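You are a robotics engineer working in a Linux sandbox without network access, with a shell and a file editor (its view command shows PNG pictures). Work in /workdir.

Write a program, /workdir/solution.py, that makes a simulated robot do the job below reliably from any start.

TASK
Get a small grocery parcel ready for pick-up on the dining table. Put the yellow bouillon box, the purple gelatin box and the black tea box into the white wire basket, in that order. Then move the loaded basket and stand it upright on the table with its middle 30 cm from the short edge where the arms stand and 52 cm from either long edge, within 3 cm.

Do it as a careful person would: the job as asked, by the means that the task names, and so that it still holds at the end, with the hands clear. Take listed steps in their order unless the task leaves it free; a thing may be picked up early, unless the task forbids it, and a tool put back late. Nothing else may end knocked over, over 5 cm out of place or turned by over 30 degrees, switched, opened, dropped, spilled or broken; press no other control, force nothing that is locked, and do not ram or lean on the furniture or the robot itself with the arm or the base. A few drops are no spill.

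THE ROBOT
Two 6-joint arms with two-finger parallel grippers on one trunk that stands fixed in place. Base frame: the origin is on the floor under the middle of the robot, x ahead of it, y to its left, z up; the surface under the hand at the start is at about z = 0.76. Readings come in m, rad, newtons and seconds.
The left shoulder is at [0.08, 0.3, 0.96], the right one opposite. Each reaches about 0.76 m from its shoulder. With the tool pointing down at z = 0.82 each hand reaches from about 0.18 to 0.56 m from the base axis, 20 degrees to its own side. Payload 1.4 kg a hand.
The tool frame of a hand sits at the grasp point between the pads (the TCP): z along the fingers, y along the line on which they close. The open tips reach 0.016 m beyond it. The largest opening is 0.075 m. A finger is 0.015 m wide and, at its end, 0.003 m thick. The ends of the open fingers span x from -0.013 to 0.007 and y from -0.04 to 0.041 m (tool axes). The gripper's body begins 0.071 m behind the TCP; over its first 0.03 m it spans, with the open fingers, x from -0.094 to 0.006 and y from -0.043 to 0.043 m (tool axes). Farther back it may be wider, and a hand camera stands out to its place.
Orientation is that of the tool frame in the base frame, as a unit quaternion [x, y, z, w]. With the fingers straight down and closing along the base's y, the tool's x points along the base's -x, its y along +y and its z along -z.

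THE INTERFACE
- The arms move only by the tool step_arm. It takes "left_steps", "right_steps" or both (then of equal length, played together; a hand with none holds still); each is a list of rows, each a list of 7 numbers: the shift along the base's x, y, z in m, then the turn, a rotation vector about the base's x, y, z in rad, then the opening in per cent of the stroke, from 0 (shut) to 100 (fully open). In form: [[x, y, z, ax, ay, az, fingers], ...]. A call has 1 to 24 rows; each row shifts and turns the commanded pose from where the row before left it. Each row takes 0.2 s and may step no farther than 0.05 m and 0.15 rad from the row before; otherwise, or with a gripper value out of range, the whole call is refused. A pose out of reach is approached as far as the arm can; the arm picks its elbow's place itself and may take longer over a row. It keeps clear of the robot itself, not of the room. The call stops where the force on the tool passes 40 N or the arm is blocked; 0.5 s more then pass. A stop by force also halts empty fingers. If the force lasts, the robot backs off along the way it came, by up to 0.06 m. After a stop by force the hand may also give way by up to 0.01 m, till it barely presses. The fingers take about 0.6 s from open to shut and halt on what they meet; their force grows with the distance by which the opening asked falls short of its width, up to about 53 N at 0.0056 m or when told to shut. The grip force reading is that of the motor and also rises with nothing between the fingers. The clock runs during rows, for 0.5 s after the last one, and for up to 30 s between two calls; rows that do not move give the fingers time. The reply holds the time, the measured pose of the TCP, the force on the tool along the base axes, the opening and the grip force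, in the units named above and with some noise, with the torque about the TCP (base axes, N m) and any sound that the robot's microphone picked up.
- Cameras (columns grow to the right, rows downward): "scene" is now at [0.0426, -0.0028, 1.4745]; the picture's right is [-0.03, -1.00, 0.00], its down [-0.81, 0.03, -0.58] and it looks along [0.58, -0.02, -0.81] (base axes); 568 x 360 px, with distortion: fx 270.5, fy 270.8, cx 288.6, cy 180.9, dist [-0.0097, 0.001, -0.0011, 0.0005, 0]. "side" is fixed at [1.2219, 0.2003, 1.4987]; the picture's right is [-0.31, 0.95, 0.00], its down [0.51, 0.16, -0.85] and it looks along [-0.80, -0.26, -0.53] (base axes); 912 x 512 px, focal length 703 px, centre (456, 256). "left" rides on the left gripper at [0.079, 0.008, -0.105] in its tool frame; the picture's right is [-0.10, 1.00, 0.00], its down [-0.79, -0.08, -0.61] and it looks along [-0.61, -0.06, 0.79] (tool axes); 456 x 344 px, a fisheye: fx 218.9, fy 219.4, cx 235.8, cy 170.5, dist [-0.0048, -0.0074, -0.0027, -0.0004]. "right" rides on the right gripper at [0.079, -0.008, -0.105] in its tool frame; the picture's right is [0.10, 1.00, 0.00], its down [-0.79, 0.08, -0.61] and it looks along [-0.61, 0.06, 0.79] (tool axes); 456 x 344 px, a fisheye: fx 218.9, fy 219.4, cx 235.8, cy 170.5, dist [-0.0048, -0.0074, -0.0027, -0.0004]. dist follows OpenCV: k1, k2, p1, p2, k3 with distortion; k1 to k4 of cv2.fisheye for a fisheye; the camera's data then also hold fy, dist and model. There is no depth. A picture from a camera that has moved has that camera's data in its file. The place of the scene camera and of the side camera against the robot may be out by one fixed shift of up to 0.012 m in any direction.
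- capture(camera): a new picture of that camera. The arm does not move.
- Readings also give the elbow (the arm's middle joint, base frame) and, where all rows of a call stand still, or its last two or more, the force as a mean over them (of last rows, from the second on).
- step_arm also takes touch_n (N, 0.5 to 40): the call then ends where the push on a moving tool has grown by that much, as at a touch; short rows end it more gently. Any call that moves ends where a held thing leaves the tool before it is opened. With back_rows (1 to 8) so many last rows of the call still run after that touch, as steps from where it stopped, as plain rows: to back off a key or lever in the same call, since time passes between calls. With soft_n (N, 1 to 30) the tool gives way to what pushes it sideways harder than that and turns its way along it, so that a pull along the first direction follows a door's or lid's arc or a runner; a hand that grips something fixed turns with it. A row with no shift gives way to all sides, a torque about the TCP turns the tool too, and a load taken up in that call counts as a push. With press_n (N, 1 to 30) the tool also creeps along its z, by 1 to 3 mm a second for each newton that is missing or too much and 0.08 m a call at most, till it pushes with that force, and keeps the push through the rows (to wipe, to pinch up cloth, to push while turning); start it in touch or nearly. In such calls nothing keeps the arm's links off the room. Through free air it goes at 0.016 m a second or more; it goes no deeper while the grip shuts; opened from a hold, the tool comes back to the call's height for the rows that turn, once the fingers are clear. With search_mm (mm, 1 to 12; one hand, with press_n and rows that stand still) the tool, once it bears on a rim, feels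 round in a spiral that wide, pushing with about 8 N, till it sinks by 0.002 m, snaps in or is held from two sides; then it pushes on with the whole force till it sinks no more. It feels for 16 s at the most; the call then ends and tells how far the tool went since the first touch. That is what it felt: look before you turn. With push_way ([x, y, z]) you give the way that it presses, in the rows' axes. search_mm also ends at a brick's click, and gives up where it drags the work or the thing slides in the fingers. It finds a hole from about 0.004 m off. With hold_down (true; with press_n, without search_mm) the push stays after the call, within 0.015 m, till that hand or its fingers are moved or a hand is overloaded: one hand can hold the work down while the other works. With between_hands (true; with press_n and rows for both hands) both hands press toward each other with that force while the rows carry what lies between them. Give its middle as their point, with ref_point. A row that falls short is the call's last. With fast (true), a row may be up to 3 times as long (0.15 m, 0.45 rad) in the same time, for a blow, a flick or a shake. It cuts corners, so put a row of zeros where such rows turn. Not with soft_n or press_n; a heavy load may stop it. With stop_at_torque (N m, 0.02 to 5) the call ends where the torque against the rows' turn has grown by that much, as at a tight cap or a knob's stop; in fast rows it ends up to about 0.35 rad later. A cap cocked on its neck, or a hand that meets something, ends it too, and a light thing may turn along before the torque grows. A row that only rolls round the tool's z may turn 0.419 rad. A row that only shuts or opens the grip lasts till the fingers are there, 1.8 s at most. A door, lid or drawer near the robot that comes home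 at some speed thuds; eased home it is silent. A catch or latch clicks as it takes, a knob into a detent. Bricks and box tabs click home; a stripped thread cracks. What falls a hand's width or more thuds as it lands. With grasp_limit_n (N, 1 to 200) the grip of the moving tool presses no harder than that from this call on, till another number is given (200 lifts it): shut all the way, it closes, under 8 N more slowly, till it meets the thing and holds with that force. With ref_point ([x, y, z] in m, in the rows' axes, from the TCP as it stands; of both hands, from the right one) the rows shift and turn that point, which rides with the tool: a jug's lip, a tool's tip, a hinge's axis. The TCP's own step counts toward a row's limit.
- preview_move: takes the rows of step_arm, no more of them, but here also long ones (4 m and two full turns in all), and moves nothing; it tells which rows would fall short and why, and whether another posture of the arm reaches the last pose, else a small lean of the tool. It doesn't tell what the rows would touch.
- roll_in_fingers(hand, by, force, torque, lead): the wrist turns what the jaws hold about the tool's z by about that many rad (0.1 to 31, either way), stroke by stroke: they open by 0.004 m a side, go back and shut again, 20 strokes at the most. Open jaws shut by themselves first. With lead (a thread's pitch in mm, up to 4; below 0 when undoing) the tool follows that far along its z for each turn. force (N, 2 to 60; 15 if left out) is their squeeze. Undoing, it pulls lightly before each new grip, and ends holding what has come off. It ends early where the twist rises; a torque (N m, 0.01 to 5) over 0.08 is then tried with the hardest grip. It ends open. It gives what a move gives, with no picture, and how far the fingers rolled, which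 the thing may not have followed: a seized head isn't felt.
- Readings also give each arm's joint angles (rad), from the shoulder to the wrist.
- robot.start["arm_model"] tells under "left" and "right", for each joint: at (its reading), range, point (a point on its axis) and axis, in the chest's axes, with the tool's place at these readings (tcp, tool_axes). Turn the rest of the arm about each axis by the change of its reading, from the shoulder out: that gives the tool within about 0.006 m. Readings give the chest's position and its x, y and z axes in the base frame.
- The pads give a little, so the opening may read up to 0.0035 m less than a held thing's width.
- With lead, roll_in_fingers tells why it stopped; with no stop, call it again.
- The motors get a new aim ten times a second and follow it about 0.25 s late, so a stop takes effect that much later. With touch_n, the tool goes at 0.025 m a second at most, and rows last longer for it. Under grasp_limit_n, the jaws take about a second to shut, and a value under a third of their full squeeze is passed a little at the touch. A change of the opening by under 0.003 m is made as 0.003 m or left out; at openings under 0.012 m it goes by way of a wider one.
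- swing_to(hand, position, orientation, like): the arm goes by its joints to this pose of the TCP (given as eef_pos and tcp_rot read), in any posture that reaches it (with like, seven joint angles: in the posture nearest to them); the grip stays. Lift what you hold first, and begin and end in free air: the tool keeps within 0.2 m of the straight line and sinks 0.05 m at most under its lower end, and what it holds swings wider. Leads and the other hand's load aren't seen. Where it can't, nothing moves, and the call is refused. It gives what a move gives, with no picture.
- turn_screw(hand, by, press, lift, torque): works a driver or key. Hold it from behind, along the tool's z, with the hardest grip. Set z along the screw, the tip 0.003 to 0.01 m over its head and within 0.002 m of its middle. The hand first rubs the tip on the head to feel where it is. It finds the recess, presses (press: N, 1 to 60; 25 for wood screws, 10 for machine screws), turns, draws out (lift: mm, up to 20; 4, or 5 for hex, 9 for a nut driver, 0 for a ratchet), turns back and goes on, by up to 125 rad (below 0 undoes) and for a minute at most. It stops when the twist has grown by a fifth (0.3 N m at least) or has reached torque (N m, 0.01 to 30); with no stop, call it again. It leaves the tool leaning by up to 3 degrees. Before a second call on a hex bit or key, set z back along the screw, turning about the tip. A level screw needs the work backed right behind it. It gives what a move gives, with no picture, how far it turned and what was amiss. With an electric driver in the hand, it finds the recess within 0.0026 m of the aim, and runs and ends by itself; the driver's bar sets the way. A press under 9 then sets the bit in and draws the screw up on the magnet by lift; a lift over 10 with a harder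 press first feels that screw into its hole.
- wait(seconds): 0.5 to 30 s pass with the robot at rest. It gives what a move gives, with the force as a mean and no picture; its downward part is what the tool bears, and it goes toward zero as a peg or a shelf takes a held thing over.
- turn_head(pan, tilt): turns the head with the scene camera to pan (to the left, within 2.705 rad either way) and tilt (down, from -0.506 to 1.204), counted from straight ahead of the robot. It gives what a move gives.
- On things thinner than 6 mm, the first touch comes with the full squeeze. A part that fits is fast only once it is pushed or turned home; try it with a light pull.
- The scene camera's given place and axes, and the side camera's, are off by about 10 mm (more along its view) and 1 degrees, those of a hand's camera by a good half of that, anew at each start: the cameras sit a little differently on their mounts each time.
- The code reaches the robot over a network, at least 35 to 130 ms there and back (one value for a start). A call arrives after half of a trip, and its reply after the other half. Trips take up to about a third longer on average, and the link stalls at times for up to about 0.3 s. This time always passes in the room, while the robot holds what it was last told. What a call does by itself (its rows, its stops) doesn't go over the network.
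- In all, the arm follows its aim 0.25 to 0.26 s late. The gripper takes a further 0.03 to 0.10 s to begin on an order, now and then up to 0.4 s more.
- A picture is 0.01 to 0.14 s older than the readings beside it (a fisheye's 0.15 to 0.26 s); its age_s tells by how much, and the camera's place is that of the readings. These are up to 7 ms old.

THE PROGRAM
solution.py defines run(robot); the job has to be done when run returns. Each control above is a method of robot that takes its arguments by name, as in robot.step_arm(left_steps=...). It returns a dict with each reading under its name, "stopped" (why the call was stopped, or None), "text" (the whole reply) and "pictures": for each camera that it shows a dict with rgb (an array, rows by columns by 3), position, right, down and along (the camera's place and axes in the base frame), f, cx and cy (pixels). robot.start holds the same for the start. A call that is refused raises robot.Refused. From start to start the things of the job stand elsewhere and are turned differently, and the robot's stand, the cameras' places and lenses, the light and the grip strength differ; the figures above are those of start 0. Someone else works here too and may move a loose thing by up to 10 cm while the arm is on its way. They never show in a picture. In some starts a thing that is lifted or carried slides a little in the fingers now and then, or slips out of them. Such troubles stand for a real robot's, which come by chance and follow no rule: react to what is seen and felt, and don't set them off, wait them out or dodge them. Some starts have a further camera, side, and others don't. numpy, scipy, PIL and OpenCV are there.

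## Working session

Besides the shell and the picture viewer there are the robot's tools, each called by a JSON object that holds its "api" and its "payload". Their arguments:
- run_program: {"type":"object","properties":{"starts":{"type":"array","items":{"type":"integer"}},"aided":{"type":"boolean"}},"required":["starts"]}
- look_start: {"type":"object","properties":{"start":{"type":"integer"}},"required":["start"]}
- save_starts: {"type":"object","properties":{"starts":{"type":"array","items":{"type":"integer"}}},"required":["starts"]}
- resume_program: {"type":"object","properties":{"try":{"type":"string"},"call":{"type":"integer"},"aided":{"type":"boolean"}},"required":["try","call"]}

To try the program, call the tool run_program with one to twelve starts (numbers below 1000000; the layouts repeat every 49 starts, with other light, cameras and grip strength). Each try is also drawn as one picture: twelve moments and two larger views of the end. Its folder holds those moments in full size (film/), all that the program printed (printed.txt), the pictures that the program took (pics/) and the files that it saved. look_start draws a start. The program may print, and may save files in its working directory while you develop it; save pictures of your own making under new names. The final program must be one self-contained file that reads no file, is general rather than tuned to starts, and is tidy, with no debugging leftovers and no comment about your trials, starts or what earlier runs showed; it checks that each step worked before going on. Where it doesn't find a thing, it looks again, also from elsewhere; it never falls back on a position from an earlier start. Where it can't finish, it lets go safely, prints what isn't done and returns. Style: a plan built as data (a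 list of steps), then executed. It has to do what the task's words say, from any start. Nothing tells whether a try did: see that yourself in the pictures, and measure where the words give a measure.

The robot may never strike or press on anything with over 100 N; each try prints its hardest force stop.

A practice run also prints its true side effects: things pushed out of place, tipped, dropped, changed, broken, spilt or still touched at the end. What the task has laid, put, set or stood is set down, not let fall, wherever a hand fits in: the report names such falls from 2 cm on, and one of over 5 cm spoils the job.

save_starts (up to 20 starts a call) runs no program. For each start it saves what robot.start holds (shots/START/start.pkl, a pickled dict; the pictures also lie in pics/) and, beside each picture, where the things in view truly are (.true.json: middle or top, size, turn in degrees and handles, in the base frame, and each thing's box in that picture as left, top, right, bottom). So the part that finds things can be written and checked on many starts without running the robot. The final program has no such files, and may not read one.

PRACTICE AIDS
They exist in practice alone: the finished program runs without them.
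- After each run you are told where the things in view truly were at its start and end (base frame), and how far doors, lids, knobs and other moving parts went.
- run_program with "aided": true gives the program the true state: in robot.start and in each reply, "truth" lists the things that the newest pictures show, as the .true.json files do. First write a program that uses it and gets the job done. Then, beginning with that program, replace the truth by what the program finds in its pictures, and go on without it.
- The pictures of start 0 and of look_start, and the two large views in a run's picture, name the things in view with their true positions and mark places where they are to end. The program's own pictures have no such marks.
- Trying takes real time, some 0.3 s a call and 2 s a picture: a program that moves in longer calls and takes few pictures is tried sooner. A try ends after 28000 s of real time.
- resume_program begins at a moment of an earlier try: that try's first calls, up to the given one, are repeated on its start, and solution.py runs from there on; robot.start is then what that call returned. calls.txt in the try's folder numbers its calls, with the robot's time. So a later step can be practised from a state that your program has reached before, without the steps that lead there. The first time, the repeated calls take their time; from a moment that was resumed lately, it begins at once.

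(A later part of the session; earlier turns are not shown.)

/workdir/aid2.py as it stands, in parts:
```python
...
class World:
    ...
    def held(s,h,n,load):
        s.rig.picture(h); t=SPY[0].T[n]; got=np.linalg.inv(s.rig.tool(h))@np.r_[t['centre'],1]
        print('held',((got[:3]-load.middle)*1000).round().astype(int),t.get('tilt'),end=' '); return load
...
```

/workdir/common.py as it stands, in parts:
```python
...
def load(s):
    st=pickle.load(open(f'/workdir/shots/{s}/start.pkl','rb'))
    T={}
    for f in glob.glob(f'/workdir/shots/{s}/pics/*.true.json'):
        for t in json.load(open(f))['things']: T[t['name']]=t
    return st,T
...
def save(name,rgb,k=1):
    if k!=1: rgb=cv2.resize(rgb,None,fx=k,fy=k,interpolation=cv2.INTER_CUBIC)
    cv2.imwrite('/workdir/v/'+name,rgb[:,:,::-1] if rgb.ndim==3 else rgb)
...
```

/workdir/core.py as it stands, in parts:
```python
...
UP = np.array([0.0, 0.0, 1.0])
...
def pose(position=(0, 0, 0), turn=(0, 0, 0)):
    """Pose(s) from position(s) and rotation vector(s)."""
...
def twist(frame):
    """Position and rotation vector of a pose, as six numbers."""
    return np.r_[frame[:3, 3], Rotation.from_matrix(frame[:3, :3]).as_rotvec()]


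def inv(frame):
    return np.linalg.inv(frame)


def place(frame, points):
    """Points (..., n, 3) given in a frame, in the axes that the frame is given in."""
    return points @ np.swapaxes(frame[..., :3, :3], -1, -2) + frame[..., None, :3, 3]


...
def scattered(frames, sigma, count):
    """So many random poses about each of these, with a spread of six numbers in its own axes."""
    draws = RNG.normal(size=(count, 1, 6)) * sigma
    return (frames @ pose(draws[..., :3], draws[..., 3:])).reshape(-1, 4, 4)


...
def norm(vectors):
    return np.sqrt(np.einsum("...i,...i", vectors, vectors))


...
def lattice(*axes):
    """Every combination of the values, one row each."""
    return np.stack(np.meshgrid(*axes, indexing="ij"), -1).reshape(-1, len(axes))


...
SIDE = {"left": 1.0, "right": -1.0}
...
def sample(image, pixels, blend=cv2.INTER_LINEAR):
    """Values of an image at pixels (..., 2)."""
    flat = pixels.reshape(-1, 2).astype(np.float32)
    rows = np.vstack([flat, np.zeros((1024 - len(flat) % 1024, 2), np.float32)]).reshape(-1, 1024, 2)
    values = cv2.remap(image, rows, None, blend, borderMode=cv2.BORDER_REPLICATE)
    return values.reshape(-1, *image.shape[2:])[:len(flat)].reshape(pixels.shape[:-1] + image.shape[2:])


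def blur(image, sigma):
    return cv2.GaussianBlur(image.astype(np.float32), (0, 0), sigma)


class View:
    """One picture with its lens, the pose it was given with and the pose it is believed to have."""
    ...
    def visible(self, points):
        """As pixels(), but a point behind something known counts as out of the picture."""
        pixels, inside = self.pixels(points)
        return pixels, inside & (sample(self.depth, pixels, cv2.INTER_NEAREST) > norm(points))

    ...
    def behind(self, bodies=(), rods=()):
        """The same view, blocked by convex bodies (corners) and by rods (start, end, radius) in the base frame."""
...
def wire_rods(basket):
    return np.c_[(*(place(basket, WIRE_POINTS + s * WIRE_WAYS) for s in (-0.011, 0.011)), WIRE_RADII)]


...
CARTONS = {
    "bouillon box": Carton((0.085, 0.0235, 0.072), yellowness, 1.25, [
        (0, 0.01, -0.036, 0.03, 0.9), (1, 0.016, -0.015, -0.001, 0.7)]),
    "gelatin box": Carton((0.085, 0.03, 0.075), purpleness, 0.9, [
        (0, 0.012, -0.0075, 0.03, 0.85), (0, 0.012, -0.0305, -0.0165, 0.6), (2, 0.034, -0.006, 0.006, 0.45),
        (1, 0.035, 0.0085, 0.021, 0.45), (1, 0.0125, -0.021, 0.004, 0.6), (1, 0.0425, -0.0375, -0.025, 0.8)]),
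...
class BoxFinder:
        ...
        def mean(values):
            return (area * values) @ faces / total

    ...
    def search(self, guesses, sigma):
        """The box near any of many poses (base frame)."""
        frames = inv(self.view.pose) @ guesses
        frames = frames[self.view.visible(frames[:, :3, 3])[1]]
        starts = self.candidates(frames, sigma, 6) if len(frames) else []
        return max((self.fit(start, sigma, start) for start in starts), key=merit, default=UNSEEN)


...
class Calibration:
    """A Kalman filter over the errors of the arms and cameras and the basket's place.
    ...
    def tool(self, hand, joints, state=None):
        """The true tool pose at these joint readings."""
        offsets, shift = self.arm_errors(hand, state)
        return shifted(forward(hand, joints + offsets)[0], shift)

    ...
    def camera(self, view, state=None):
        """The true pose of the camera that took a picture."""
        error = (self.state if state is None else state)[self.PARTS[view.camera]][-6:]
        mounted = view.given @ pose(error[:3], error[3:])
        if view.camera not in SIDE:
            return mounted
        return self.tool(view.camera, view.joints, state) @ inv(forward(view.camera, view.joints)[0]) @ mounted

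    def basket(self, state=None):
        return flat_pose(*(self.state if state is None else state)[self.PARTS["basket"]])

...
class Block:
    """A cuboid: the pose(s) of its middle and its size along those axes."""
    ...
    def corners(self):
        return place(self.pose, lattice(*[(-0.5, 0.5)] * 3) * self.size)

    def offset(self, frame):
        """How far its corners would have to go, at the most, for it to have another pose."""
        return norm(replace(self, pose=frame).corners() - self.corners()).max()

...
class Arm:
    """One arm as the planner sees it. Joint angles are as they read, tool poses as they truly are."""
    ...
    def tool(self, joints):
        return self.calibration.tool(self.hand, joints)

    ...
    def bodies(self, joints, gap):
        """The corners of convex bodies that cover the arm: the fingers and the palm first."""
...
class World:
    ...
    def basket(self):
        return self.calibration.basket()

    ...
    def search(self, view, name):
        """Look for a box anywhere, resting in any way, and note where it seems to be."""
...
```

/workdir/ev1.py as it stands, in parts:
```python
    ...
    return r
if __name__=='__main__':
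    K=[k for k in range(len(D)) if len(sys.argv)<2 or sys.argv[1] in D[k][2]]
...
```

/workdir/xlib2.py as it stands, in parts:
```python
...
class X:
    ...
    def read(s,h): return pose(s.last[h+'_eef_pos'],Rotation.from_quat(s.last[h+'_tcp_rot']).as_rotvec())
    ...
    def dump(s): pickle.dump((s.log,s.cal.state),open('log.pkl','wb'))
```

```bash
cd /workdir; for s in 998 1008 997 995; do echo "== $s"; grep -E "DRAG|TRANSFER|CARRY|TROUBLE|PUT|SLID|held" runs/019_start$s/notes.txt | cut -c1-175; done; echo; awk '/TRANSFER tea/{f=1} f' runs/019_start998/notes.txt | grep -E "  at |sight right|fingers" | head -24 | cut -c1-260
```

```text
== 998
55 CARRY (0.609,-0.029,0.760,-0) (0.522,-0.079,0.760,-1) [0.1, 0.1]
93 TRANSFER bou left c4.7 tilt 54 askew [-0. -0.  0.] (0.550,-0.130,0.802,127)
110   sight left bou held q0.32 l0.47 s0.69 v1.00 exp (0.537,0.223,0.794,95) got (0.538,0.223,0.794,95) d3 true(0.536,0.225,0.796,95) t0 
112   sight left bou held q0.60 l0.84 s0.71 v1.00 exp (0.534,0.223,0.832,95) got (0.535,0.222,0.833,95) d3 true(0.533,0.225,0.833,95) t2 
117   sight left bou held q0.81 l1.02 s0.79 v1.00 exp (0.553,-0.081,0.949,125) got (0.555,-0.082,0.944,124) d7 true(0.551,-0.078,0.944,124) t4 
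118 TROUBLE stopped in row 8 (left hand): the held thing left the tool; the commanded pose is now the measured one
131 TRANSFER gel right c2.3 tilt 2 askew [ 0. -0.  0.] (0.488,-0.191,0.803,7)
146   sight right gel held q0.54 l0.65 s0.83 v0.97 exp (0.517,-0.425,0.795,76) got (0.517,-0.423,0.797,76) d4 true(0.518,-0.422,0.798,76) t0 
148   sight right gel held q0.06 l0.17 s0.35 v0.98 exp (0.516,-0.425,0.836,76) got (0.514,-0.430,0.832,75)  true(0.514,-0.43,0.799,76) t0 FAIL
153   sight right gel held q0.52 l0.63 s0.82 v1.00 exp (0.532,-0.148,0.949,9) got (0.540,-0.140,0.911,8) d42 true(0.533,-0.141,0.913,9) t20 
153 SLID
153 NEWPUT [1.52245206] (0.488,-0.191,0.803,7) (0.489,-0.187,0.803,7)
157   sight right gel held q0.58 l0.67 s0.86 v1.00 exp (0.510,-0.113,0.945,-1) got (0.507,-0.114,0.949,2) d11 true(0.504,-0.114,0.95,2) t19 
157 SLID
157 NEWPUT [0.29986352] (0.489,-0.192,0.803,7) (0.490,-0.190,0.803,8)
160   sight right gel held q0.56 l0.68 s0.83 v1.00 exp (0.505,-0.117,0.942,1) got (0.507,-0.117,0.945,2) d5 true(0.504,-0.118,0.945,2) t18 
166   sight right gel held q0.58 l0.68 s0.85 v1.00 exp (0.488,-0.190,0.846,8) got (0.489,-0.190,0.849,10) d5 true(0.489,-0.189,0.848,9) t1 
173 PUT (0.490,-0.190,0.803,8)
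180 TRANSFER tea right c1.0 tilt 56 askew [ 0. -0.  0.] (0.511,0.017,0.803,88)
193   sight right tea held q0.53 l0.85 s0.63 v1.00 exp (0.692,-0.486,0.796,17) got (0.690,-0.487,0.798,14) d6 true(0.689,-0.485,0.798,-165) t0 
195   sight right tea held q0.51 l0.87 s0.59 v1.00 exp (0.687,-0.483,0.825,17) got (0.686,-0.483,0.828,14) d6 true(0.684,-0.482,0.825,-165) t2 
200   sight right tea held q0.59 l0.98 s0.60 v1.00 exp (0.559,-0.007,0.954,84) got (0.558,-0.009,0.957,82) d7 true(0.556,-0.012,0.955,-98) t11 
203   sight right tea held q0.50 l1.01 s0.50 v1.00 exp (0.511,0.015,0.848,88) got (0.509,0.015,0.847,87) d8 true(0.509,0.011,0.846,-93) t4 
203 SLID
203 NEWPUT [0.32894257] (0.511,0.017,0.803,88) (0.513,0.014,0.803,87)
209   sight right tea held q0.59 l1.02 s0.58 v1.00 exp (0.512,0.014,0.845,87) got (0.512,0.013,0.848,85) d4 true(0.512,0.009,0.846,-96) t1 
216 PUT (0.513,0.014,0.803,87)
222 CARRY (0.522,-0.081,0.760,-1) (0.694,-0.021,0.760,-1) [0.3, 0.3]
== 1008
52 TRANSFER bou left c3.3 tilt 13 askew [ 0. -0. -0.] (0.417,-0.039,0.802,-117)
70   sight left bou held q0.42 l0.48 s0.88 v0.96 exp (0.523,0.425,0.796,82) got (0.523,0.425,0.793,83) d3 true(0.527,0.423,0.796,-98) t0 
72   sight left bou held q0.43 l0.48 s0.89 v0.96 exp (0.520,0.424,0.834,82) got (0.519,0.424,0.829,82) d4 true(0.523,0.423,0.832,-98) t1 
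75 TROUBLE stopped in row 5 (left hand): the held thing left the tool; the commanded pose is now the measured one
112 TRANSFER gel right c2.0 tilt 41 askew [0. 0. 0.] (0.448,0.132,0.803,86)
131   sight right gel held q0.70 l0.71 s0.99 v1.00 exp (0.446,-0.236,0.796,105) got (0.446,-0.237,0.796,105) d1 true(0.446,-0.237,0.798,104) t0 
133   sight right gel held q0.68 l0.72 s0.94 v1.00 exp (0.444,-0.238,0.837,104) got (0.444,-0.238,0.838,105) d1 true(0.444,-0.238,0.839,104) t0 
138   sight right gel held q0.65 l0.69 s0.93 v1.00 exp (0.513,0.108,0.946,79) got (0.513,0.108,0.945,79) d2 true(0.512,0.106,0.943,79) t12 
144   sight right gel held q0.67 l0.69 s0.98 v1.00 exp (0.448,0.131,0.842,86) got (0.447,0.131,0.842,86) d1 true(0.447,0.129,0.84,85) t1 
151 PUT (0.448,0.132,0.803,86)
157 TRANSFER tea right c1.5 tilt 33 askew [ 0. -0.  0.] (0.480,0.004,0.803,99)
175   sight right tea held q0.65 l1.05 s0.62 v1.00 exp (0.615,-0.307,0.795,6) got (0.616,-0.307,0.794,6) d2 true(0.611,-0.306,0.797,-175) t0 
177   sight right tea held q0.63 l1.03 s0.62 v1.00 exp (0.612,-0.307,0.830,6) got (0.613,-0.308,0.829,6) d2 true(0.607,-0.306,0.832,-175) t1 
182   sight right tea held q0.65 l1.03 s0.63 v1.00 exp (0.497,-0.014,0.964,95) got (0.496,-0.013,0.964,95) d2 true(0.493,-0.014,0.965,-86) t14 
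188   sight right tea held q0.67 l1.06 s0.63 v1.00 exp (0.481,0.004,0.844,99) got (0.480,0.005,0.843,99) d2 true(0.479,0.002,0.843,-81) t1 
193 PUT (0.480,0.004,0.803,99)
199 CARRY (0.468,0.025,0.760,-0) (0.694,0.030,0.760,-0) [0.4, 0.3]
== 997
57 TRANSFER bou left c2.0 tilt 21 askew [0. 0. 0.] (0.522,0.121,0.802,-139)
70   sight left bou held q0.48 l0.58 s0.83 v1.00 exp (0.413,0.268,0.796,77) got (0.413,0.269,0.796,77) d3 true(0.415,0.268,0.796,-103) t0 
72   sight left bou held q0.52 l0.59 s0.89 v0.97 exp (0.414,0.268,0.836,77) got (0.413,0.268,0.837,77) d2 true(0.416,0.269,0.836,-103) t0 
78   sight left bou held q0.39 l0.87 s0.45 v0.99 exp (0.510,0.058,0.944,-137) got (0.500,0.050,0.944,-129) d48 true(0.506,0.056,0.945,43) t15 
78 SLID
78 NEWPUT [3.53320492] (0.524,0.124,0.802,-139) (0.512,0.107,0.802,85)
81   sight left bou held q0.44 l0.88 s0.49 v0.99 exp (0.500,0.051,0.944,-129) got (0.499,0.050,0.943,-129) d4 true(0.506,0.056,0.944,43) t15 
88   sight left bou held q0.34 l0.79 s0.43 v0.99 exp (0.512,0.107,0.847,85) got (0.510,0.106,0.848,85) d5 true(0.508,0.096,0.843,-92) t36 
93 PUT (0.512,0.107,0.802,85)
105 TRANSFER gel right c1.6 tilt 15 askew [-0. -0. -0.] (0.446,0.049,0.803,122)
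116   sight right gel held q0.19 l0.23 s0.82 v1.00 exp (0.411,-0.401,0.795,66) got (0.411,-0.400,0.796,67) d2 true(0.412,-0.397,0.798,-114) t0 
118   sight right gel held q0.23 l0.30 s0.78 v1.00 exp (0.412,-0.401,0.839,66) got (0.412,-0.400,0.835,67) d5 true(0.413,-0.398,0.84,-113) t1 
123   sight right gel held q0.19 l0.27 s0.71 v1.00 exp (0.483,0.062,0.943,113) got (0.484,0.062,0.943,114) d2 true(0.483,0.058,0.947,-67) t13 
128   sight right gel held q0.27 l0.32 s0.85 v1.00 exp (0.448,0.049,0.849,122) got (0.448,0.049,0.845,123) d4 true(0.448,0.045,0.852,-58) t2 
135 PUT (0.446,0.049,0.803,122)
141 TRANSFER tea right c0.7 tilt 19 askew [0. 0. 0.] (0.480,-0.074,0.803,111)
160   sight right tea held q0.74 l1.00 s0.74 v0.99 exp (0.543,-0.429,0.797,105) got (0.543,-0.429,0.795,105) d4 true(0.542,-0.422,0.798,106) t0 
162   sight right tea held q0.78 l1.01 s0.77 v0.99 exp (0.541,-0.429,0.836,105) got (0.540,-0.428,0.834,105) d3 true(0.54,-0.421,0.835,106) t1 
167   sight right tea held q0.66 l0.96 s0.69 v0.99 exp (0.495,-0.064,0.955,106) got (0.495,-0.063,0.954,106) d3 true(0.495,-0.063,0.959,106) t17 
171   sight right tea held q0.62 l0.93 s0.67 v0.98 exp (0.480,-0.075,0.847,111) got (0.479,-0.074,0.847,111) d3 true(0.48,-0.073,0.852,111) t1 
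178 PUT (0.480,-0.074,0.803,111)
183 CARRY (0.486,0.013,0.760,0) (0.642,-0.021,0.760,0) [0.1, 0.1]
== 995
55 TRANSFER bou left c10.1 tilt 13 askew [0. 0. 0.] (0.575,0.202,0.802,5)
75   sight left bou held q0.70 l0.90 s0.78 v1.00 exp (0.491,0.374,0.797,28) got (0.490,0.375,0.795,28) d3 true(0.491,0.373,0.796,-152) t0 
77   sight left bou held q0.79 l0.93 s0.84 v1.00 exp (0.484,0.374,0.834,28) got (0.485,0.375,0.833,28) d2 true(0.485,0.372,0.833,-152) t1 
82   sight left bou held q0.81 l0.97 s0.83 v1.00 exp (0.588,0.194,0.959,22) got (0.589,0.195,0.957,23) d4 true(0.587,0.191,0.958,-158) t14 
86   sight left bou held q0.79 l0.97 s0.81 v0.88 exp (0.574,0.202,0.846,5) got (0.575,0.202,0.846,5) d2 true(0.574,0.199,0.846,-175) t1 
92 PUT (0.575,0.202,0.802,5)
99 TRANSFER gel left c6.6 tilt 48 askew [23. -0.  7.] (0.586,-0.011,0.803,-66)
121   sight left gel held q0.63 l0.69 s0.92 v1.00 exp (0.435,-0.073,0.800,39) got (0.431,-0.076,0.800,39) d8 true(0.429,-0.076,0.799,-141) t9 
123   sight left gel held q0.61 l0.67 s0.92 v1.00 exp (0.434,-0.071,0.838,39) got (0.431,-0.074,0.838,39) d7 true(0.428,-0.074,0.837,-141) t8 
128   sight left gel held q0.66 l0.70 s0.94 v1.00 exp (0.617,-0.011,0.951,-56) got (0.614,-0.008,0.951,-55) d6 true(0.61,-0.01,0.95,125) t8 
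134   sight left gel held q0.67 l0.69 s0.96 v1.00 exp (0.584,-0.010,0.845,-66) got (0.582,-0.007,0.845,-66) d6 true(0.58,-0.008,0.844,115) t3 
140 PUT (0.586,-0.011,0.803,-66)
148 TRANSFER tea right c4.3 tilt 57 askew [0. 0. 0.] (0.599,0.105,0.803,58)
167   sight right tea held q0.65 l0.86 s0.75 v1.00 exp (0.603,-0.231,0.795,49) got (0.604,-0.231,0.796,47) d4 true(0.601,-0.234,0.798,48) t0 
169   sight right tea held q0.62 l0.86 s0.73 v1.00 exp (0.601,-0.231,0.831,49) got (0.602,-0.231,0.831,48) d3 true(0.599,-0.234,0.832,48) t2 
174   sight right tea held q0.73 l1.00 s0.73 v1.00 exp (0.607,0.121,0.958,71) got (0.608,0.122,0.959,70) d3 true(0.607,0.116,0.956,70) t17 
178   sight right tea held q0.90 l0.99 s0.91 v0.80 exp (0.599,0.105,0.847,58) got (0.601,0.107,0.836,58) d17 true(0.598,0.102,0.836,57) t5 
178 SLID
178 NEWPUT [2.7525378] (0.600,0.105,0.803,58) (0.604,0.109,0.803,60)
182   sight right tea held q0.85 l1.02 s0.84 v0.91 exp (0.604,0.108,0.848,60) got (0.606,0.108,0.848,58) d5 true(0.603,0.104,0.848,58) t4 
188 PUT (0.604,0.109,0.803,60)
194 CARRY (0.585,0.090,0.760,0) (0.644,-0.021,0.760,0) [0.1, 0.1]

181       at r 1 miss [-0.6  0.3  2.2] dq [ 0.06  0.14  0.25 -0.33  0.19  0.07] sag [0. 0. 0. 0. 0. 0.] lead [ 0.17  0.42 -0.42 -0.33 -0.33 -0.28] q3 0.8 [-1.0, 0.6, 0.7]
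181    fingers [('r', 0.0749, 2.3)]
184   sight right tea  q0.29 l0.94 s0.31 v1.00 exp (0.686,-0.487,0.797,13) got (0.693,-0.487,0.795,14) d10 true(0.69,-0.488,0.797,-167) t0 
186       at r 1 miss [0.9 0.1 1.9] dq [-0.01  0.17 -0.17  0.43  0.07 -0.22] sag [-0.01  0.3   0.09 -0.28  0.05  0.22] lead [ 0.16  0.42  0.42 -0.33 -0.25  0.05] q3 0.87 [1.0, 0.2, 1.0]
187       at r 1 miss [-0.1 -1.  -0.3] dq [ 0.11 -0.   -0.17  0.32  0.07 -0.11] sag [-0.01  0.4  -0.01 -0.02  0.1   0.08] lead [ 0.15  0.42  0.27  0.06 -0.19 -0.15] q3 0.87 [-2.2, 0.2, 0.9]
189   sight right tea  q0.46 l1.00 s0.45 v0.84 exp (0.693,-0.487,0.797,14) got (0.692,-0.484,0.799,17) d8 true(0.69,-0.488,0.797,-167) t0 
192       at r 1 miss [-0.5 -1.4 -1.8] dq [ 0.15 -0.26  0.14  0.02  0.14  0.27] sag [-0.01  0.4  -0.01 -0.02  0.1   0.08] lead [-0.04  0.42  0.42 -0.33 -0.33 -0.28] q3 0.79 [-4.2, 1.9, 1.7]
192    fingers [('r', 0.0637, 2.3)]
193   sight right tea held q0.53 l0.85 s0.63 v1.00 exp (0.692,-0.486,0.796,17) got (0.690,-0.487,0.798,14) d6 true(0.689,-0.485,0.798,-165) t0 
194       at r 5 miss [ -4.4   1.4 -18. ] dq [ 0.03 -1.42 -0.2  -0.38  0.08  0.38] sag [-0.01  0.4  -0.01 -0.02  0.1   0.08] lead [-0.04 -0.42 -0.42  0.33 -0.33 -0.28] q3 0.73 [-0.6, 0.2, -4.1]
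195   sight right tea held q0.51 l0.87 s0.59 v1.00 exp (0.687,-0.483,0.825,17) got (0.686,-0.483,0.828,14) d6 true(0.684,-0.482,0.825,-165) t2 
196       at r 1 miss [ -3.6   1.9 -11.8] dq [-0.02 -0.96  0.15 -0.9   0.08  0.27] sag [0. 0. 0. 0. 0. 0.] lead [-0.02 -0.42 -0.4   0.33 -0.33 -0.28] q3 0.73 [7.1, -3.7, -2.3]
197       at r 19 miss [  1.4  -0.8 -13.1] dq [ 0.03 -0.64 -0.69 -0.84 -0.36  0.04] sag [0. 0. 0. 0. 0. 0.] lead [ 0.17 -0.42  0.42  0.33 -0.33 -0.28] q3 0.99 [6.1, -0.2, 1.9]
200   sight right tea held q0.59 l0.98 s0.60 v1.00 exp (0.559,-0.007,0.954,84) got (0.558,-0.009,0.957,82) d7 true(0.556,-0.012,0.955,-98) t11 
203   sight right tea held q0.50 l1.01 s0.50 v1.00 exp (0.511,0.015,0.848,88) got (0.509,0.015,0.847,87) d8 true(0.509,0.011,0.846,-93) t4 
205       at r 1 miss [ 0.1 -0.8 -3.4] dq [ 0.04 -0.3  -0.14  0.21 -0.12  0.11] sag [ 0.03 -0.31  0.5  -0.83 -0.09  0.17] lead [ 0.17 -0.42  0.33 -0.33  0.19  0.28] q3 1.29 [4.5, 1.5, -0.2]
206       at r 1 miss [ 0.1 -0.8 -3.4] dq [ 0.04 -0.3  -0.14  0.21 -0.12 -0.01] sag [ 0.06 -0.49  0.42 -0.71 -0.16  0.23] lead [ 0.17 -0.42  0.21 -0.14  0.08  0.28] q3 1.29 [3.2, 0.6, -1.0]
207       at r 1 miss [-0.9  0.2 -3.4] dq [-0.07 -0.3  -0.14  0.21 -0.12 -0.41] sag [ 0.07 -0.61  0.36 -0.62 -0.21  0.22] lead [ 0.17 -0.42  0.13 -0.02  0.01  0.27] q3 1.29 [4.1, 1.7, -1.4]
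209   sight right tea held q0.59 l1.02 s0.58 v1.00 exp (0.512,0.014,0.845,87) got (0.512,0.013,0.848,85) d4 true(0.512,0.009,0.846,-96) t1 
213       at r 2 miss [ 2.1  2.7 12.1] dq [-0.07  1.16  0.25 -0.21  0.28 -0.41] sag [ 0.07 -0.61  0.36 -0.62 -0.21  0.22] lead [ 0.17  0.42  0.42 -0.33  0.01  0.27] q3 1.37 [-0.9, -1.2, 4.0]
214       at r 1 miss [ 2.1  2.7 12.1] dq [-0.07  1.16  0.25 -0.21  0.28 -0.41] sag [ 0.07 -0.61  0.36 -0.62 -0.21  0.22] lead [ 0.17  0.42  0.42 -0.33  0.01  0.27] q3 1.37 [0.1, 0.6, 1.5]
214    fingers [('r', 0.0745, 12.6)]
216   sight right tea  q0.69 l1.05 s0.65 v0.82 exp (0.513,0.014,0.803,87) got (0.516,0.016,0.804,84) d8 true(0.515,0.012,0.803,-96) t0 
220       at r 1 miss [ 0.  -0.   0.3] dq [ 0.17  0.23 -0.11  0.17  0.22  0.  ] sag [0. 0. 0. 0. 0. 0.] lead [-0.17 -0.42  0.42  0.33  0.33  0.28] q3 1.85 [1.8, 0.7, 1.5]
```

```bash
cd /workdir && cat > t36.py <<'E'
import pickle,numpy as np,re,glob
from core import *
TR={'bou':'bouillon box','gel':'box of gelatin','tea':'box of black tea'}
out=[]
for run in sorted(glob.glob('runs/01[579]_start*')):
    log,state=pickle.load(open(run+'/log.pkl','rb')); S=pickle.load(open(run+'/states.pkl','rb')); N=open(run+'/notes.txt').read().split('\n')
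    c=Calibration(); cur=None; seqs=[]
    for l in N:
        if 'TRANSFER' in l: cur=dict(run=run[5:],name=l.split()[2],hand=l.split()[3],calls=[],lost=None); seqs.append(cur)
        if ' held ' in l and 'sight' in l: cur['calls'].append(int(l.split()[0])); cur.setdefault('lines',[]).append(l)
        if 'TROUBLE' in l and 'left the tool' in l: cur['lost']=int(l.split()[0])
    for q in seqs:
        if not q['calls']: continue
        h=q['hand']; rows=[]; q['frames']=[]
        for i,l in zip(q['calls'],q['lines']):
            r=[x[2] for x in log[:i] if h+'_finger_gap' in x[2]][-1]; c.state=S[min([j for j in S if j>i] or [i])]
            j=np.delete(r[h+'_joint angles'],2); T=c.tool(h,j); t=[t for t in log[i][2]['truth'] if t['name']==TR[q['name']]]
            if not t: continue
            t=t[0]; m=place(inv(T),np.array([t['centre']]))[0]
            e=[float(x) for x in re.search(r'exp \(([^)]*)\)',l).group(1).split(',')]
            q['frames'].append(dict(i=i,pic=log[i][2]['pictures'][h],joints=j,reading=r,state=c.state.copy(),tool=T,true=m,exp=e,t=t))
            rows.append(f"d{1000*(t['centre'][2]+t['size'][2]/2-T[2,3]):.0f}/g{1000*r[h+'_finger_gap']:.1f}/{r[h+'_grip_force']:.0f}N")
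        tilt=np.degrees(np.arccos(-q['frames'][0]['tool'][2,2]))
        if q['name']=='bou' or q['lost']: print(q['run'],q['name'],f'tilt{tilt:.0f}',*rows[:6],'LOST' if q['lost'] else '')
        out.append(q)
pickle.dump(out,open('/tmp/held.pkl','wb')); print(len(out),sum(len(q['frames']) for q in out))
E
python3 t36.py
```

```text
015_start0 bou tilt27 d24/g23.5/14N d24/g23.5/14N d24/g23.5/14N d25/g23.5/14N 
015_start11 bou tilt56 d20/g23.3/14N d20/g23.3/14N d4/g23.3/14N d5/g23.3/14N 
015_start12 bou tilt58 d16/g23.5/16N d-9/g23.1/14N d-10/g23.1/14N d-10/g23.1/14N Traceback (most recent call last):
  File "/workdir/t36.py", line 6, in <module>
    log,state=pickle.load(open(run+'/log.pkl','rb')); S=pickle.load(open(run+'/states.pkl','rb')); N=open(run+'/notes.txt').read().split('\n')
                          ~~~~^^^^^^^^^^^^^^^^^^^^^
FileNotFoundError: [Errno 2] No such file or directory: 'runs/015_start14/log.pkl'
```

```bash
cd /workdir && sed -i "s|^    log,state=pickle.load|    if not glob.glob(run+'/log.pkl') or not glob.glob(run+'/states.pkl'): continue\n    log,state=pickle.load|" t36.py && python3 t36.py
```

```text
015_start0 bou tilt27 d24/g23.5/14N d24/g23.5/14N d24/g23.5/14N d25/g23.5/14N 
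015_start11 bou tilt56 d20/g23.3/14N d20/g23.3/14N d4/g23.3/14N d5/g23.3/14N 
015_start12 bou tilt58 d16/g23.5/16N d-9/g23.1/14N d-10/g23.1/14N d-10/g23.1/14N 
015_start3 bou tilt15 d22/g23.4/15N d21/g23.4/14N d23/g23.4/15N d22/g23.4/15N 
015_start32 bou tilt63 d18/g23.4/13N d17/g23.4/13N d10/g23.4/13N d8/g23.4/13N 
015_start5 bou tilt25 d21/g23.2/14N d19/g23.2/14N LOST
015_start7 bou tilt18 d25/g23.4/14N d24/g23.4/14N d26/g23.4/14N d21/g23.4/14N 
015_start8 bou tilt49 d27/g23.2/16N d26/g23.2/16N d25/g23.2/16N d24/g23.2/16N 
017_start13 bou tilt29 d24/g23.5/14N d23/g23.5/15N LOST
017_start13 bou tilt12 d22/g23.5/15N d21/g23.5/14N d17/g23.5/15N d13/g23.5/15N d13/g23.5/15N 
017_start14 bou tilt44 d22/g23.5/14N d21/g23.5/14N d24/g23.5/14N d23/g23.5/15N 
017_start24 bou tilt54 d27/g23.4/15N d26/g23.4/15N d34/g23.4/15N d34/g23.4/16N 
017_start35 bou tilt20 d30/g23.4/13N d27/g23.4/13N d37/g23.4/13N d37/g23.4/14N 
017_start41 bou tilt45 d23/g23.3/14N d22/g23.3/14N d28/g23.3/14N d28/g23.3/14N d27/g23.3/14N 
017_start6 bou tilt50 d25/g23.4/14N d25/g23.4/14N d21/g23.4/14N LOST
017_start7 bou tilt17 d23/g23.4/14N d22/g23.4/14N d19/g23.4/14N d20/g23.4/14N 
017_start9 bou tilt12 d19/g23.5/13N d19/g23.5/13N d20/g23.5/13N d15/g23.5/14N d15/g23.5/14N 
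019_start1008 bou tilt13 d16/g23.4/16N d14/g23.4/16N LOST
019_start995 bou tilt13 d11/g23.5/16N d11/g23.5/15N d16/g23.5/15N d12/g23.5/15N 
019_start997 bou tilt21 d22/g23.5/12N d21/g23.5/12N d23/g23.5/13N d22/g23.5/12N d26/g23.5/12N 
019_start998 bou tilt54 d24/g23.4/10N d24/g23.4/10N d18/g23.4/10N LOST
64 260
```

```bash
cd /workdir && cat > grip.py <<'E'
class GripWatch:
    """Follows a box that may slide between the fingers, by how it looked when they had closed on it."""

    def __init__(self, view, tool, box):
        self.tool, self.scales = inv(view.pose) @ tool, (0.003, 0.0015, 0.001)
        frame = self.tool @ box.pose
        eye, points, areas = inv(frame)[:3, 3], [], []
        for face in np.flatnonzero(np.abs(eye) > box.size / 2 + 0.01):
            lines = [np.arange(0.002 - half, half - 0.001, 0.003) for half in box.size / 2]
            lines[face] = [np.sign(eye[face]) * box.size[face] / 2]
            points.append(lattice(*lines))
            areas.append(np.abs(eye - points[-1])[:, face] / norm(eye - points[-1]) ** 3)
        self.points = np.vstack(points)
        pixels, seen = view.visible(place(frame, self.points))
        self.areas = (np.concatenate(areas) * seen).astype(np.float32)
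        self.magnification = view.focal[0] / np.median(norm(eye - self.points))
        self.looks = [sample(self.print_image(view, scale), pixels) for scale in self.scales]

    def print_image(self, view, scale):
        light, sigma = np.log(view.gray + 12), scale * self.magnification
        return np.tanh(5 * (blur(light, sigma) - blur(light, 3 * sigma)))

    def agreement(self, view, image, looks, frames):
        pixels, seen = view.visible(place(self.tool @ frames, self.points).astype(np.float32))
        now, areas = sample(image, pixels), self.areas * seen
        return (areas * now) @ looks / np.sqrt(((areas * now ** 2).sum(1) + 1e-6) * (self.areas @ looks ** 2))

    def follow(self, view, box):
        """The box's pose in the tool's frame in a later view, and how sure."""
        slides = lattice(np.arange(-0.04, 0.041, 0.004), [0], np.arange(-0.02, 0.045, 0.004), [0], np.arange(-0.42, 0.43, 0.07), [0])
        frames = pose(slides[:, :3], slides[:, 3:]) @ box.pose
        for scale, looks in zip(self.scales, self.looks):
            image = self.print_image(view, scale)
            scores = np.concatenate([self.agreement(view, image, looks, part) for part in np.array_split(frames, len(frames) // 500 + 1)])
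            best = np.argsort(-scores)[:12]
            found, score = frames[best[0]], scores[best[0]]
            frames = np.vstack([[box.pose], frames[best], scattered(frames[best], 0.5 * scale * np.array([1, 0, 1, 0, 20, 0]), 60)])
        return found, score, scores[0]
E
cat > ev3.py <<'E'
from common import *
from core import *
import time,sys
from multiprocessing import Pool
exec(open('grip.py').read())
D=pickle.load(open('/tmp/held.pkl','rb')); NM={n[:3]:n for n in CARTONS}
def view(q,f):
    c=Calibration(); c.state=f['state']; h=q['hand']; v=View(h,f['pic'],f['joints']); v.pose=c.camera(v)
    r=f['reading']
    v=v.behind([b for k in SIDE for b in Arm(k,c).bodies(np.delete(r[k+'_joint angles'],2),r[k+'_finger_gap'])[:3 if k==h else None]])
    return v.behind(rods=wire_rods(c.basket()))
def first(q):
    f=q['frames'][0]; T=f['tool']; z=T[:3,:3].T@UP; z[1]=0; z/=norm(z); y=np.array([0,1.,0])
    B=np.eye(4); B[:3,:3]=np.c_[np.cross(y,z),y,z]; B[:3,3]=place(inv(T),np.array([f['exp'][:3]]))[0]*[1,0,1]
    return Block(B,CARTONS[NM[q['name']]].size)
def one(k):
    q=D[k]; f0=q['frames'][0]; b=first(q); b0=b.pose; w=GripWatch(view(q,f0),f0['tool'],b); out=[]
    for f in q['frames'][1:]:
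        t=time.process_time(); P,s,s0=w.follow(view(q,f),b); off=b.offset(P); b=replace(b,pose=P)
        d=1000*(P-b0)[[0,2],3]; dt=1000*(f['true']-f0['true'])[[0,2]]
        out.append((k,f['i'],s,s0,1000*off,*d,*dt,np.degrees(twist(inv(b0)@P)[4]),time.process_time()-t))
    return out
if __name__=='__main__':
    R=np.array(sum(Pool(2).map(one,range(len(D))),[])); np.save('/tmp/ev3.npy',R)
    e=norm(R[:,5:7]-R[:,7:9]); print('n',len(R),'score pct',np.percentile(R[:,2],[0,2,5,10,50]).round(2),'err pct',np.percentile(e,[50,90,98,100]).round(1),'t',R[:,-1].mean().round(2))
    for r,x in zip(R,e):
        if r[4]>4 or x>9 or r[2]<.45: q=D[int(r[0])]; print(int(r[0]),q['run'],q['name'],int(r[1]),f's{r[2]:.2f}/{r[3]:.2f} off{r[4]:.0f} est({r[5]:.0f},{r[6]:.0f}) true({r[7]:.0f},{r[8]:.0f}) rot{r[9]:.0f}','<<<'*int(x>9))
E
export OMP_NUM_THREADS=1 OPENBLAS_NUM_THREADS=1; time timeout 550 python3 ev3.py
```

```text
n 196 score pct [0.45 0.56 0.67 0.76 0.95] err pct [ 2.7  7.6 14.5 40.5] t 0.22
2 015_start0 tea 201 s0.92/0.91 off5 est(-2,-2) true(-3,4) rot-3 
2 015_start0 tea 206 s0.91/0.89 off16 est(-8,-7) true(-4,6) rot-10 <<<
4 015_start11 bou 112 s0.78/0.28 off33 est(19,13) true(15,6) rot14 
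7 015_start12 bou 68 s0.89/0.41 off33 est(23,18) true(23,10) rot5 
7 015_start12 bou 73 s0.45/0.45 off0 est(23,18) true(25,9) rot5 <<<
8 015_start12 gel 105 s0.73/0.20 off37 est(-15,9) true(-8,22) rot-20 <<<
8 015_start12 gel 110 s0.72/0.72 off2 est(-15,10) true(-12,21) rot-19 <<<
8 015_start12 gel 113 s0.72/0.72 off0 est(-15,10) true(-11,21) rot-19 <<<
8 015_start12 gel 119 s0.67/0.67 off3 est(-16,9) true(-11,23) rot-22 <<<
9 015_start12 tea 181 s0.73/0.18 off11 est(-3,1) true(12,5) rot-7 <<<
9 015_start12 tea 186 s0.82/0.54 off22 est(5,7) true(13,4) rot2 
13 015_start32 bou 97 s0.76/0.41 off38 est(-17,1) true(9,-2) rot-21 <<<
13 015_start32 bou 103 s0.89/0.77 off45 est(4,2) true(11,-2) rot3 
14 015_start32 gel 181 s0.88/0.36 off4 est(1,1) true(-4,2) rot-3 
14 015_start32 gel 185 s0.76/0.74 off13 est(7,2) true(-3,2) rot5 <<<
15 015_start32 tea 238 s0.78/0.24 off5 est(1,2) true(-0,5) rot-2 
18 015_start5 gel 162 s0.97/0.68 off8 est(-4,4) true(-4,5) rot-3 
19 015_start5 tea 205 s0.96/0.04 off8 est(2,1) true(5,4) rot-5 
19 015_start5 tea 210 s0.92/0.21 off6 est(5,3) true(8,6) rot-7 
22 015_start8 bou 75 s0.84/0.81 off5 est(-3,1) true(-1,3) rot-2 
23 015_start8 gel 123 s0.91/0.89 off5 est(-1,-2) true(-4,-3) rot-3 
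23 015_start8 gel 129 s0.84/0.82 off7 est(-4,-3) true(-2,-3) rot-7 
26 017_start13 bou 106 s0.90/0.79 off5 est(-1,2) true(-2,2) rot-3 
26 017_start13 bou 112 s0.91/0.62 off8 est(-2,7) true(-5,8) rot-7 
27 017_start13 gel 156 s0.91/0.14 off8 est(5,5) true(7,1) rot6 
28 017_start13 tea 225 s0.87/0.13 off16 est(5,10) true(4,13) rot-4 
29 017_start14 bou 80 s0.97/0.96 off6 est(1,3) true(1,-4) rot4 
29 017_start14 bou 85 s0.97/0.96 off6 est(0,0) true(2,-3) rot1 
32 017_start24 bou 73 s0.95/0.92 off5 est(2,1) true(2,0) rot3 
32 017_start24 bou 78 s0.68/0.68 off49 est(-20,-4) true(-6,-3) rot-24 <<<
32 017_start24 bou 84 s0.66/0.66 off2 est(-21,-5) true(-7,-1) rot-25 <<<
33 017_start24 gel 125 s0.90/0.87 off6 est(-2,1) true(0,-1) rot-2 
39 017_start41 bou 77 s0.97/0.95 off4 est(1,1) true(0,0) rot3 
42 017_start6 bou 90 s0.98/0.98 off6 est(2,2) true(0,0) rot4 
42 017_start6 bou 96 s0.50/0.28 off43 est(-34,-6) true(6,-0) rot-3 <<<
43 017_start6 gel 135 s0.46/0.24 off20 est(-7,0) true(-0,5) rot-15 
43 017_start6 gel 140 s0.82/0.47 off19 est(0,4) true(0,4) rot-3 
46 017_start7 gel 121 s0.90/0.90 off7 est(-2,-2) true(1,2) rot-5 
46 017_start7 gel 125 s0.95/0.94 off7 est(-0,0) true(2,2) rot-0 
48 017_start9 bou 78 s0.94/0.71 off7 est(-1,5) true(0,4) rot-1 
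49 017_start9 gel 128 s0.87/0.36 off5 est(3,1) true(6,4) rot-0 
50 017_start9 tea 276 s0.89/0.17 off9 est(1,7) true(2,7) rot-2 
51 017_start9 tea 324 s0.90/0.86 off10 est(-4,-3) true(-1,-1) rot-5 
57 019_start995 tea 178 s0.69/0.20 off17 est(10,9) true(12,8) rot-3 
58 019_start997 bou 78 s0.88/0.87 off9 est(2,3) true(-4,-2) rot7 
58 019_start997 bou 88 s0.96/0.94 off8 est(-0,1) true(1,-2) rot1 
61 019_start998 bou 117 s0.73/0.22 off5 est(3,3) true(6,3) rot0 
62 019_start998 gel 148 s0.80/0.08 off42 est(7,42) true(7,40) rot-0 
63 019_start998 tea 203 s0.57/-0.11 off11 est(2,4) true(5,1) rot-5 
real	0m24.305s
user	0m43.176s
sys	0m2.209s
```

```bash
cd /workdir && cat > grip.py <<'E'
class GripWatch:
    """Follows a box that may slide between the fingers, by how its print looked when they had closed on it."""
    SCALES = 0.003, 0.002, 0.0012, 0.001
    SLIDES = lattice(np.arange(-0.036, 0.037, 0.004), [0], np.arange(-0.012, 0.045, 0.004),
                     [0], np.arange(-0.35, 0.36, 0.07), [0])

    def __init__(self, view, tool, box):
        self.tool = inv(view.pose) @ tool
        eye, points, areas = inv(self.tool @ box.pose)[:3, 3], [], []
        for face in (0, 2):
            lines = [np.arange(0.002 - half, half - 0.001, 0.003) for half in box.size / 2]
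            lines[face] = [np.sign(eye[face]) * box.size[face] / 2]
            points.append(lattice(*lines))
            areas.append(max(abs(eye[face]) - box.size[face] / 2, 0) / norm(eye - points[-1]) ** 3)
        self.points = np.vstack(points)
        pixels, seen = view.visible(place(self.tool @ box.pose, self.points))
        self.areas = np.concatenate(areas) * seen
        self.magnification = view.focal[0] / np.median(norm(eye - self.points))
        self.looks = [sample(self.pattern(view, scale), pixels) for scale in self.SCALES]

    def pattern(self, view, scale):
        light, sigma = np.log(view.gray + 12), scale * self.magnification
        return np.tanh(5 * (blur(light, sigma) - blur(light, 3 * sigma)))

    def follow(self, view, box):
        """The box's pose in the tool's frame in a later view; as it was, unless another fits clearly better."""
        frames = pose(self.SLIDES[:, :3], self.SLIDES[:, 3:]) @ box.pose
        for scale, looks in zip(self.SCALES, self.looks):
            pixels, seen = view.visible(place(self.tool @ frames, self.points).astype(np.float32))
            now, areas = sample(self.pattern(view, scale), pixels), self.areas * seen
            fits = (areas * now) @ looks / np.sqrt((areas * now ** 2).sum(1) * (self.areas @ looks ** 2) + 1e-9)
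            scores = fits - LAM * norm(replace(box, pose=frames).corners() - box.corners()).mean(-1)
            best = frames[np.argsort(-scores)[:20]]
            frames = np.vstack([[box.pose], best, scattered(np.vstack([best, [box.pose] * 4]), 0.6 * scale * np.array([1, 0, 1, 0, 20, 0]), 50)])
        return best[0], fits[scores.argmax()], fits[0]
E
sed -i "s|^exec(open('grip.py').read())|LAM=float(sys.argv[1]); exec(open('grip.py').read())|; s|if r\[4\]>4 or x>9|if r[4]>7 or x>9|" ev3.py
export OMP_NUM_THREADS=1 OPENBLAS_NUM_THREADS=1; for l in 6 10; do timeout 280 python3 ev3.py $l; done
```

```text
n 196 score pct [0.39 0.56 0.68 0.78 0.95] err pct [ 2.6  6.2  8.2 15.4] t 0.39
4 015_start11 bou 112 s0.84/0.30 off15 est(12,8) true(15,6) rot-1 
7 015_start12 bou 68 s0.88/0.40 off26 est(20,9) true(23,10) rot-4 
7 015_start12 bou 73 s0.78/0.47 off10 est(25,11) true(25,9) rot1 
8 015_start12 gel 105 s0.79/0.17 off23 est(-7,21) true(-8,22) rot1 
9 015_start12 tea 181 s0.65/0.21 off10 est(-3,2) true(12,5) rot-6 <<<
9 015_start12 tea 186 s0.78/0.47 off17 est(4,6) true(13,4) rot1 
19 015_start5 tea 205 s0.96/0.11 off7 est(4,1) true(5,4) rot-3 
26 017_start13 bou 112 s0.91/0.58 off8 est(-2,7) true(-5,8) rot-6 
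28 017_start13 tea 225 s0.87/0.13 off15 est(5,9) true(4,13) rot-4 
42 017_start6 bou 96 s0.56/0.30 off5 est(-3,-3) true(6,-0) rot-0 <<<
43 017_start6 gel 135 s0.49/0.24 off18 est(-7,2) true(-0,5) rot-12 
50 017_start9 tea 276 s0.89/0.17 off8 est(1,6) true(2,7) rot-1 
57 019_start995 tea 178 s0.68/0.20 off17 est(8,5) true(12,8) rot-6 
62 019_start998 gel 148 s0.80/0.08 off42 est(7,41) true(7,40) rot-1 
63 019_start998 tea 203 s0.39/-0.11 off12 est(3,7) true(5,1) rot-4 
63 019_start998 tea 209 s0.40/0.40 off0 est(3,7) true(6,1) rot-4 
n 196 score pct [0.39 0.52 0.65 0.77 0.95] err pct [ 2.7  6.1  7.7 15.1] t 0.4
4 015_start11 bou 112 s0.83/0.30 off16 est(12,8) true(15,6) rot-1 
7 015_start12 bou 68 s0.88/0.40 off26 est(20,8) true(23,10) rot-6 
7 015_start12 bou 73 s0.76/0.46 off9 est(24,10) true(25,9) rot-1 
8 015_start12 gel 105 s0.62/0.17 off18 est(-6,16) true(-8,22) rot-2 
9 015_start12 tea 181 s0.64/0.21 off9 est(-2,2) true(12,5) rot-6 <<<
9 015_start12 tea 186 s0.77/0.48 off15 est(4,5) true(13,4) rot0 
19 015_start5 tea 205 s0.96/0.11 off7 est(4,1) true(5,4) rot-3 
26 017_start13 bou 112 s0.91/0.58 off8 est(-1,6) true(-5,8) rot-6 
28 017_start13 tea 225 s0.87/0.13 off15 est(5,9) true(4,13) rot-4 
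42 017_start6 bou 96 s0.69/0.30 off7 est(7,2) true(6,-0) rot-0 
43 017_start6 gel 135 s0.49/0.24 off18 est(-7,2) true(-0,5) rot-12 
50 017_start9 tea 276 s0.88/0.17 off7 est(1,6) true(2,7) rot-2 
57 019_start995 tea 178 s0.68/0.20 off17 est(8,6) true(12,8) rot-6 
62 019_start998 gel 148 s0.62/0.08 off36 est(9,33) true(7,40) rot-2 
62 019_start998 gel 157 s0.67/0.52 off9 est(10,42) true(12,38) rot4 
63 019_start998 tea 203 s0.39/-0.11 off12 est(3,7) true(5,1) rot-4 
63 019_start998 tea 209 s0.39/0.39 off0 est(3,7) true(6,1) rot-4 
```

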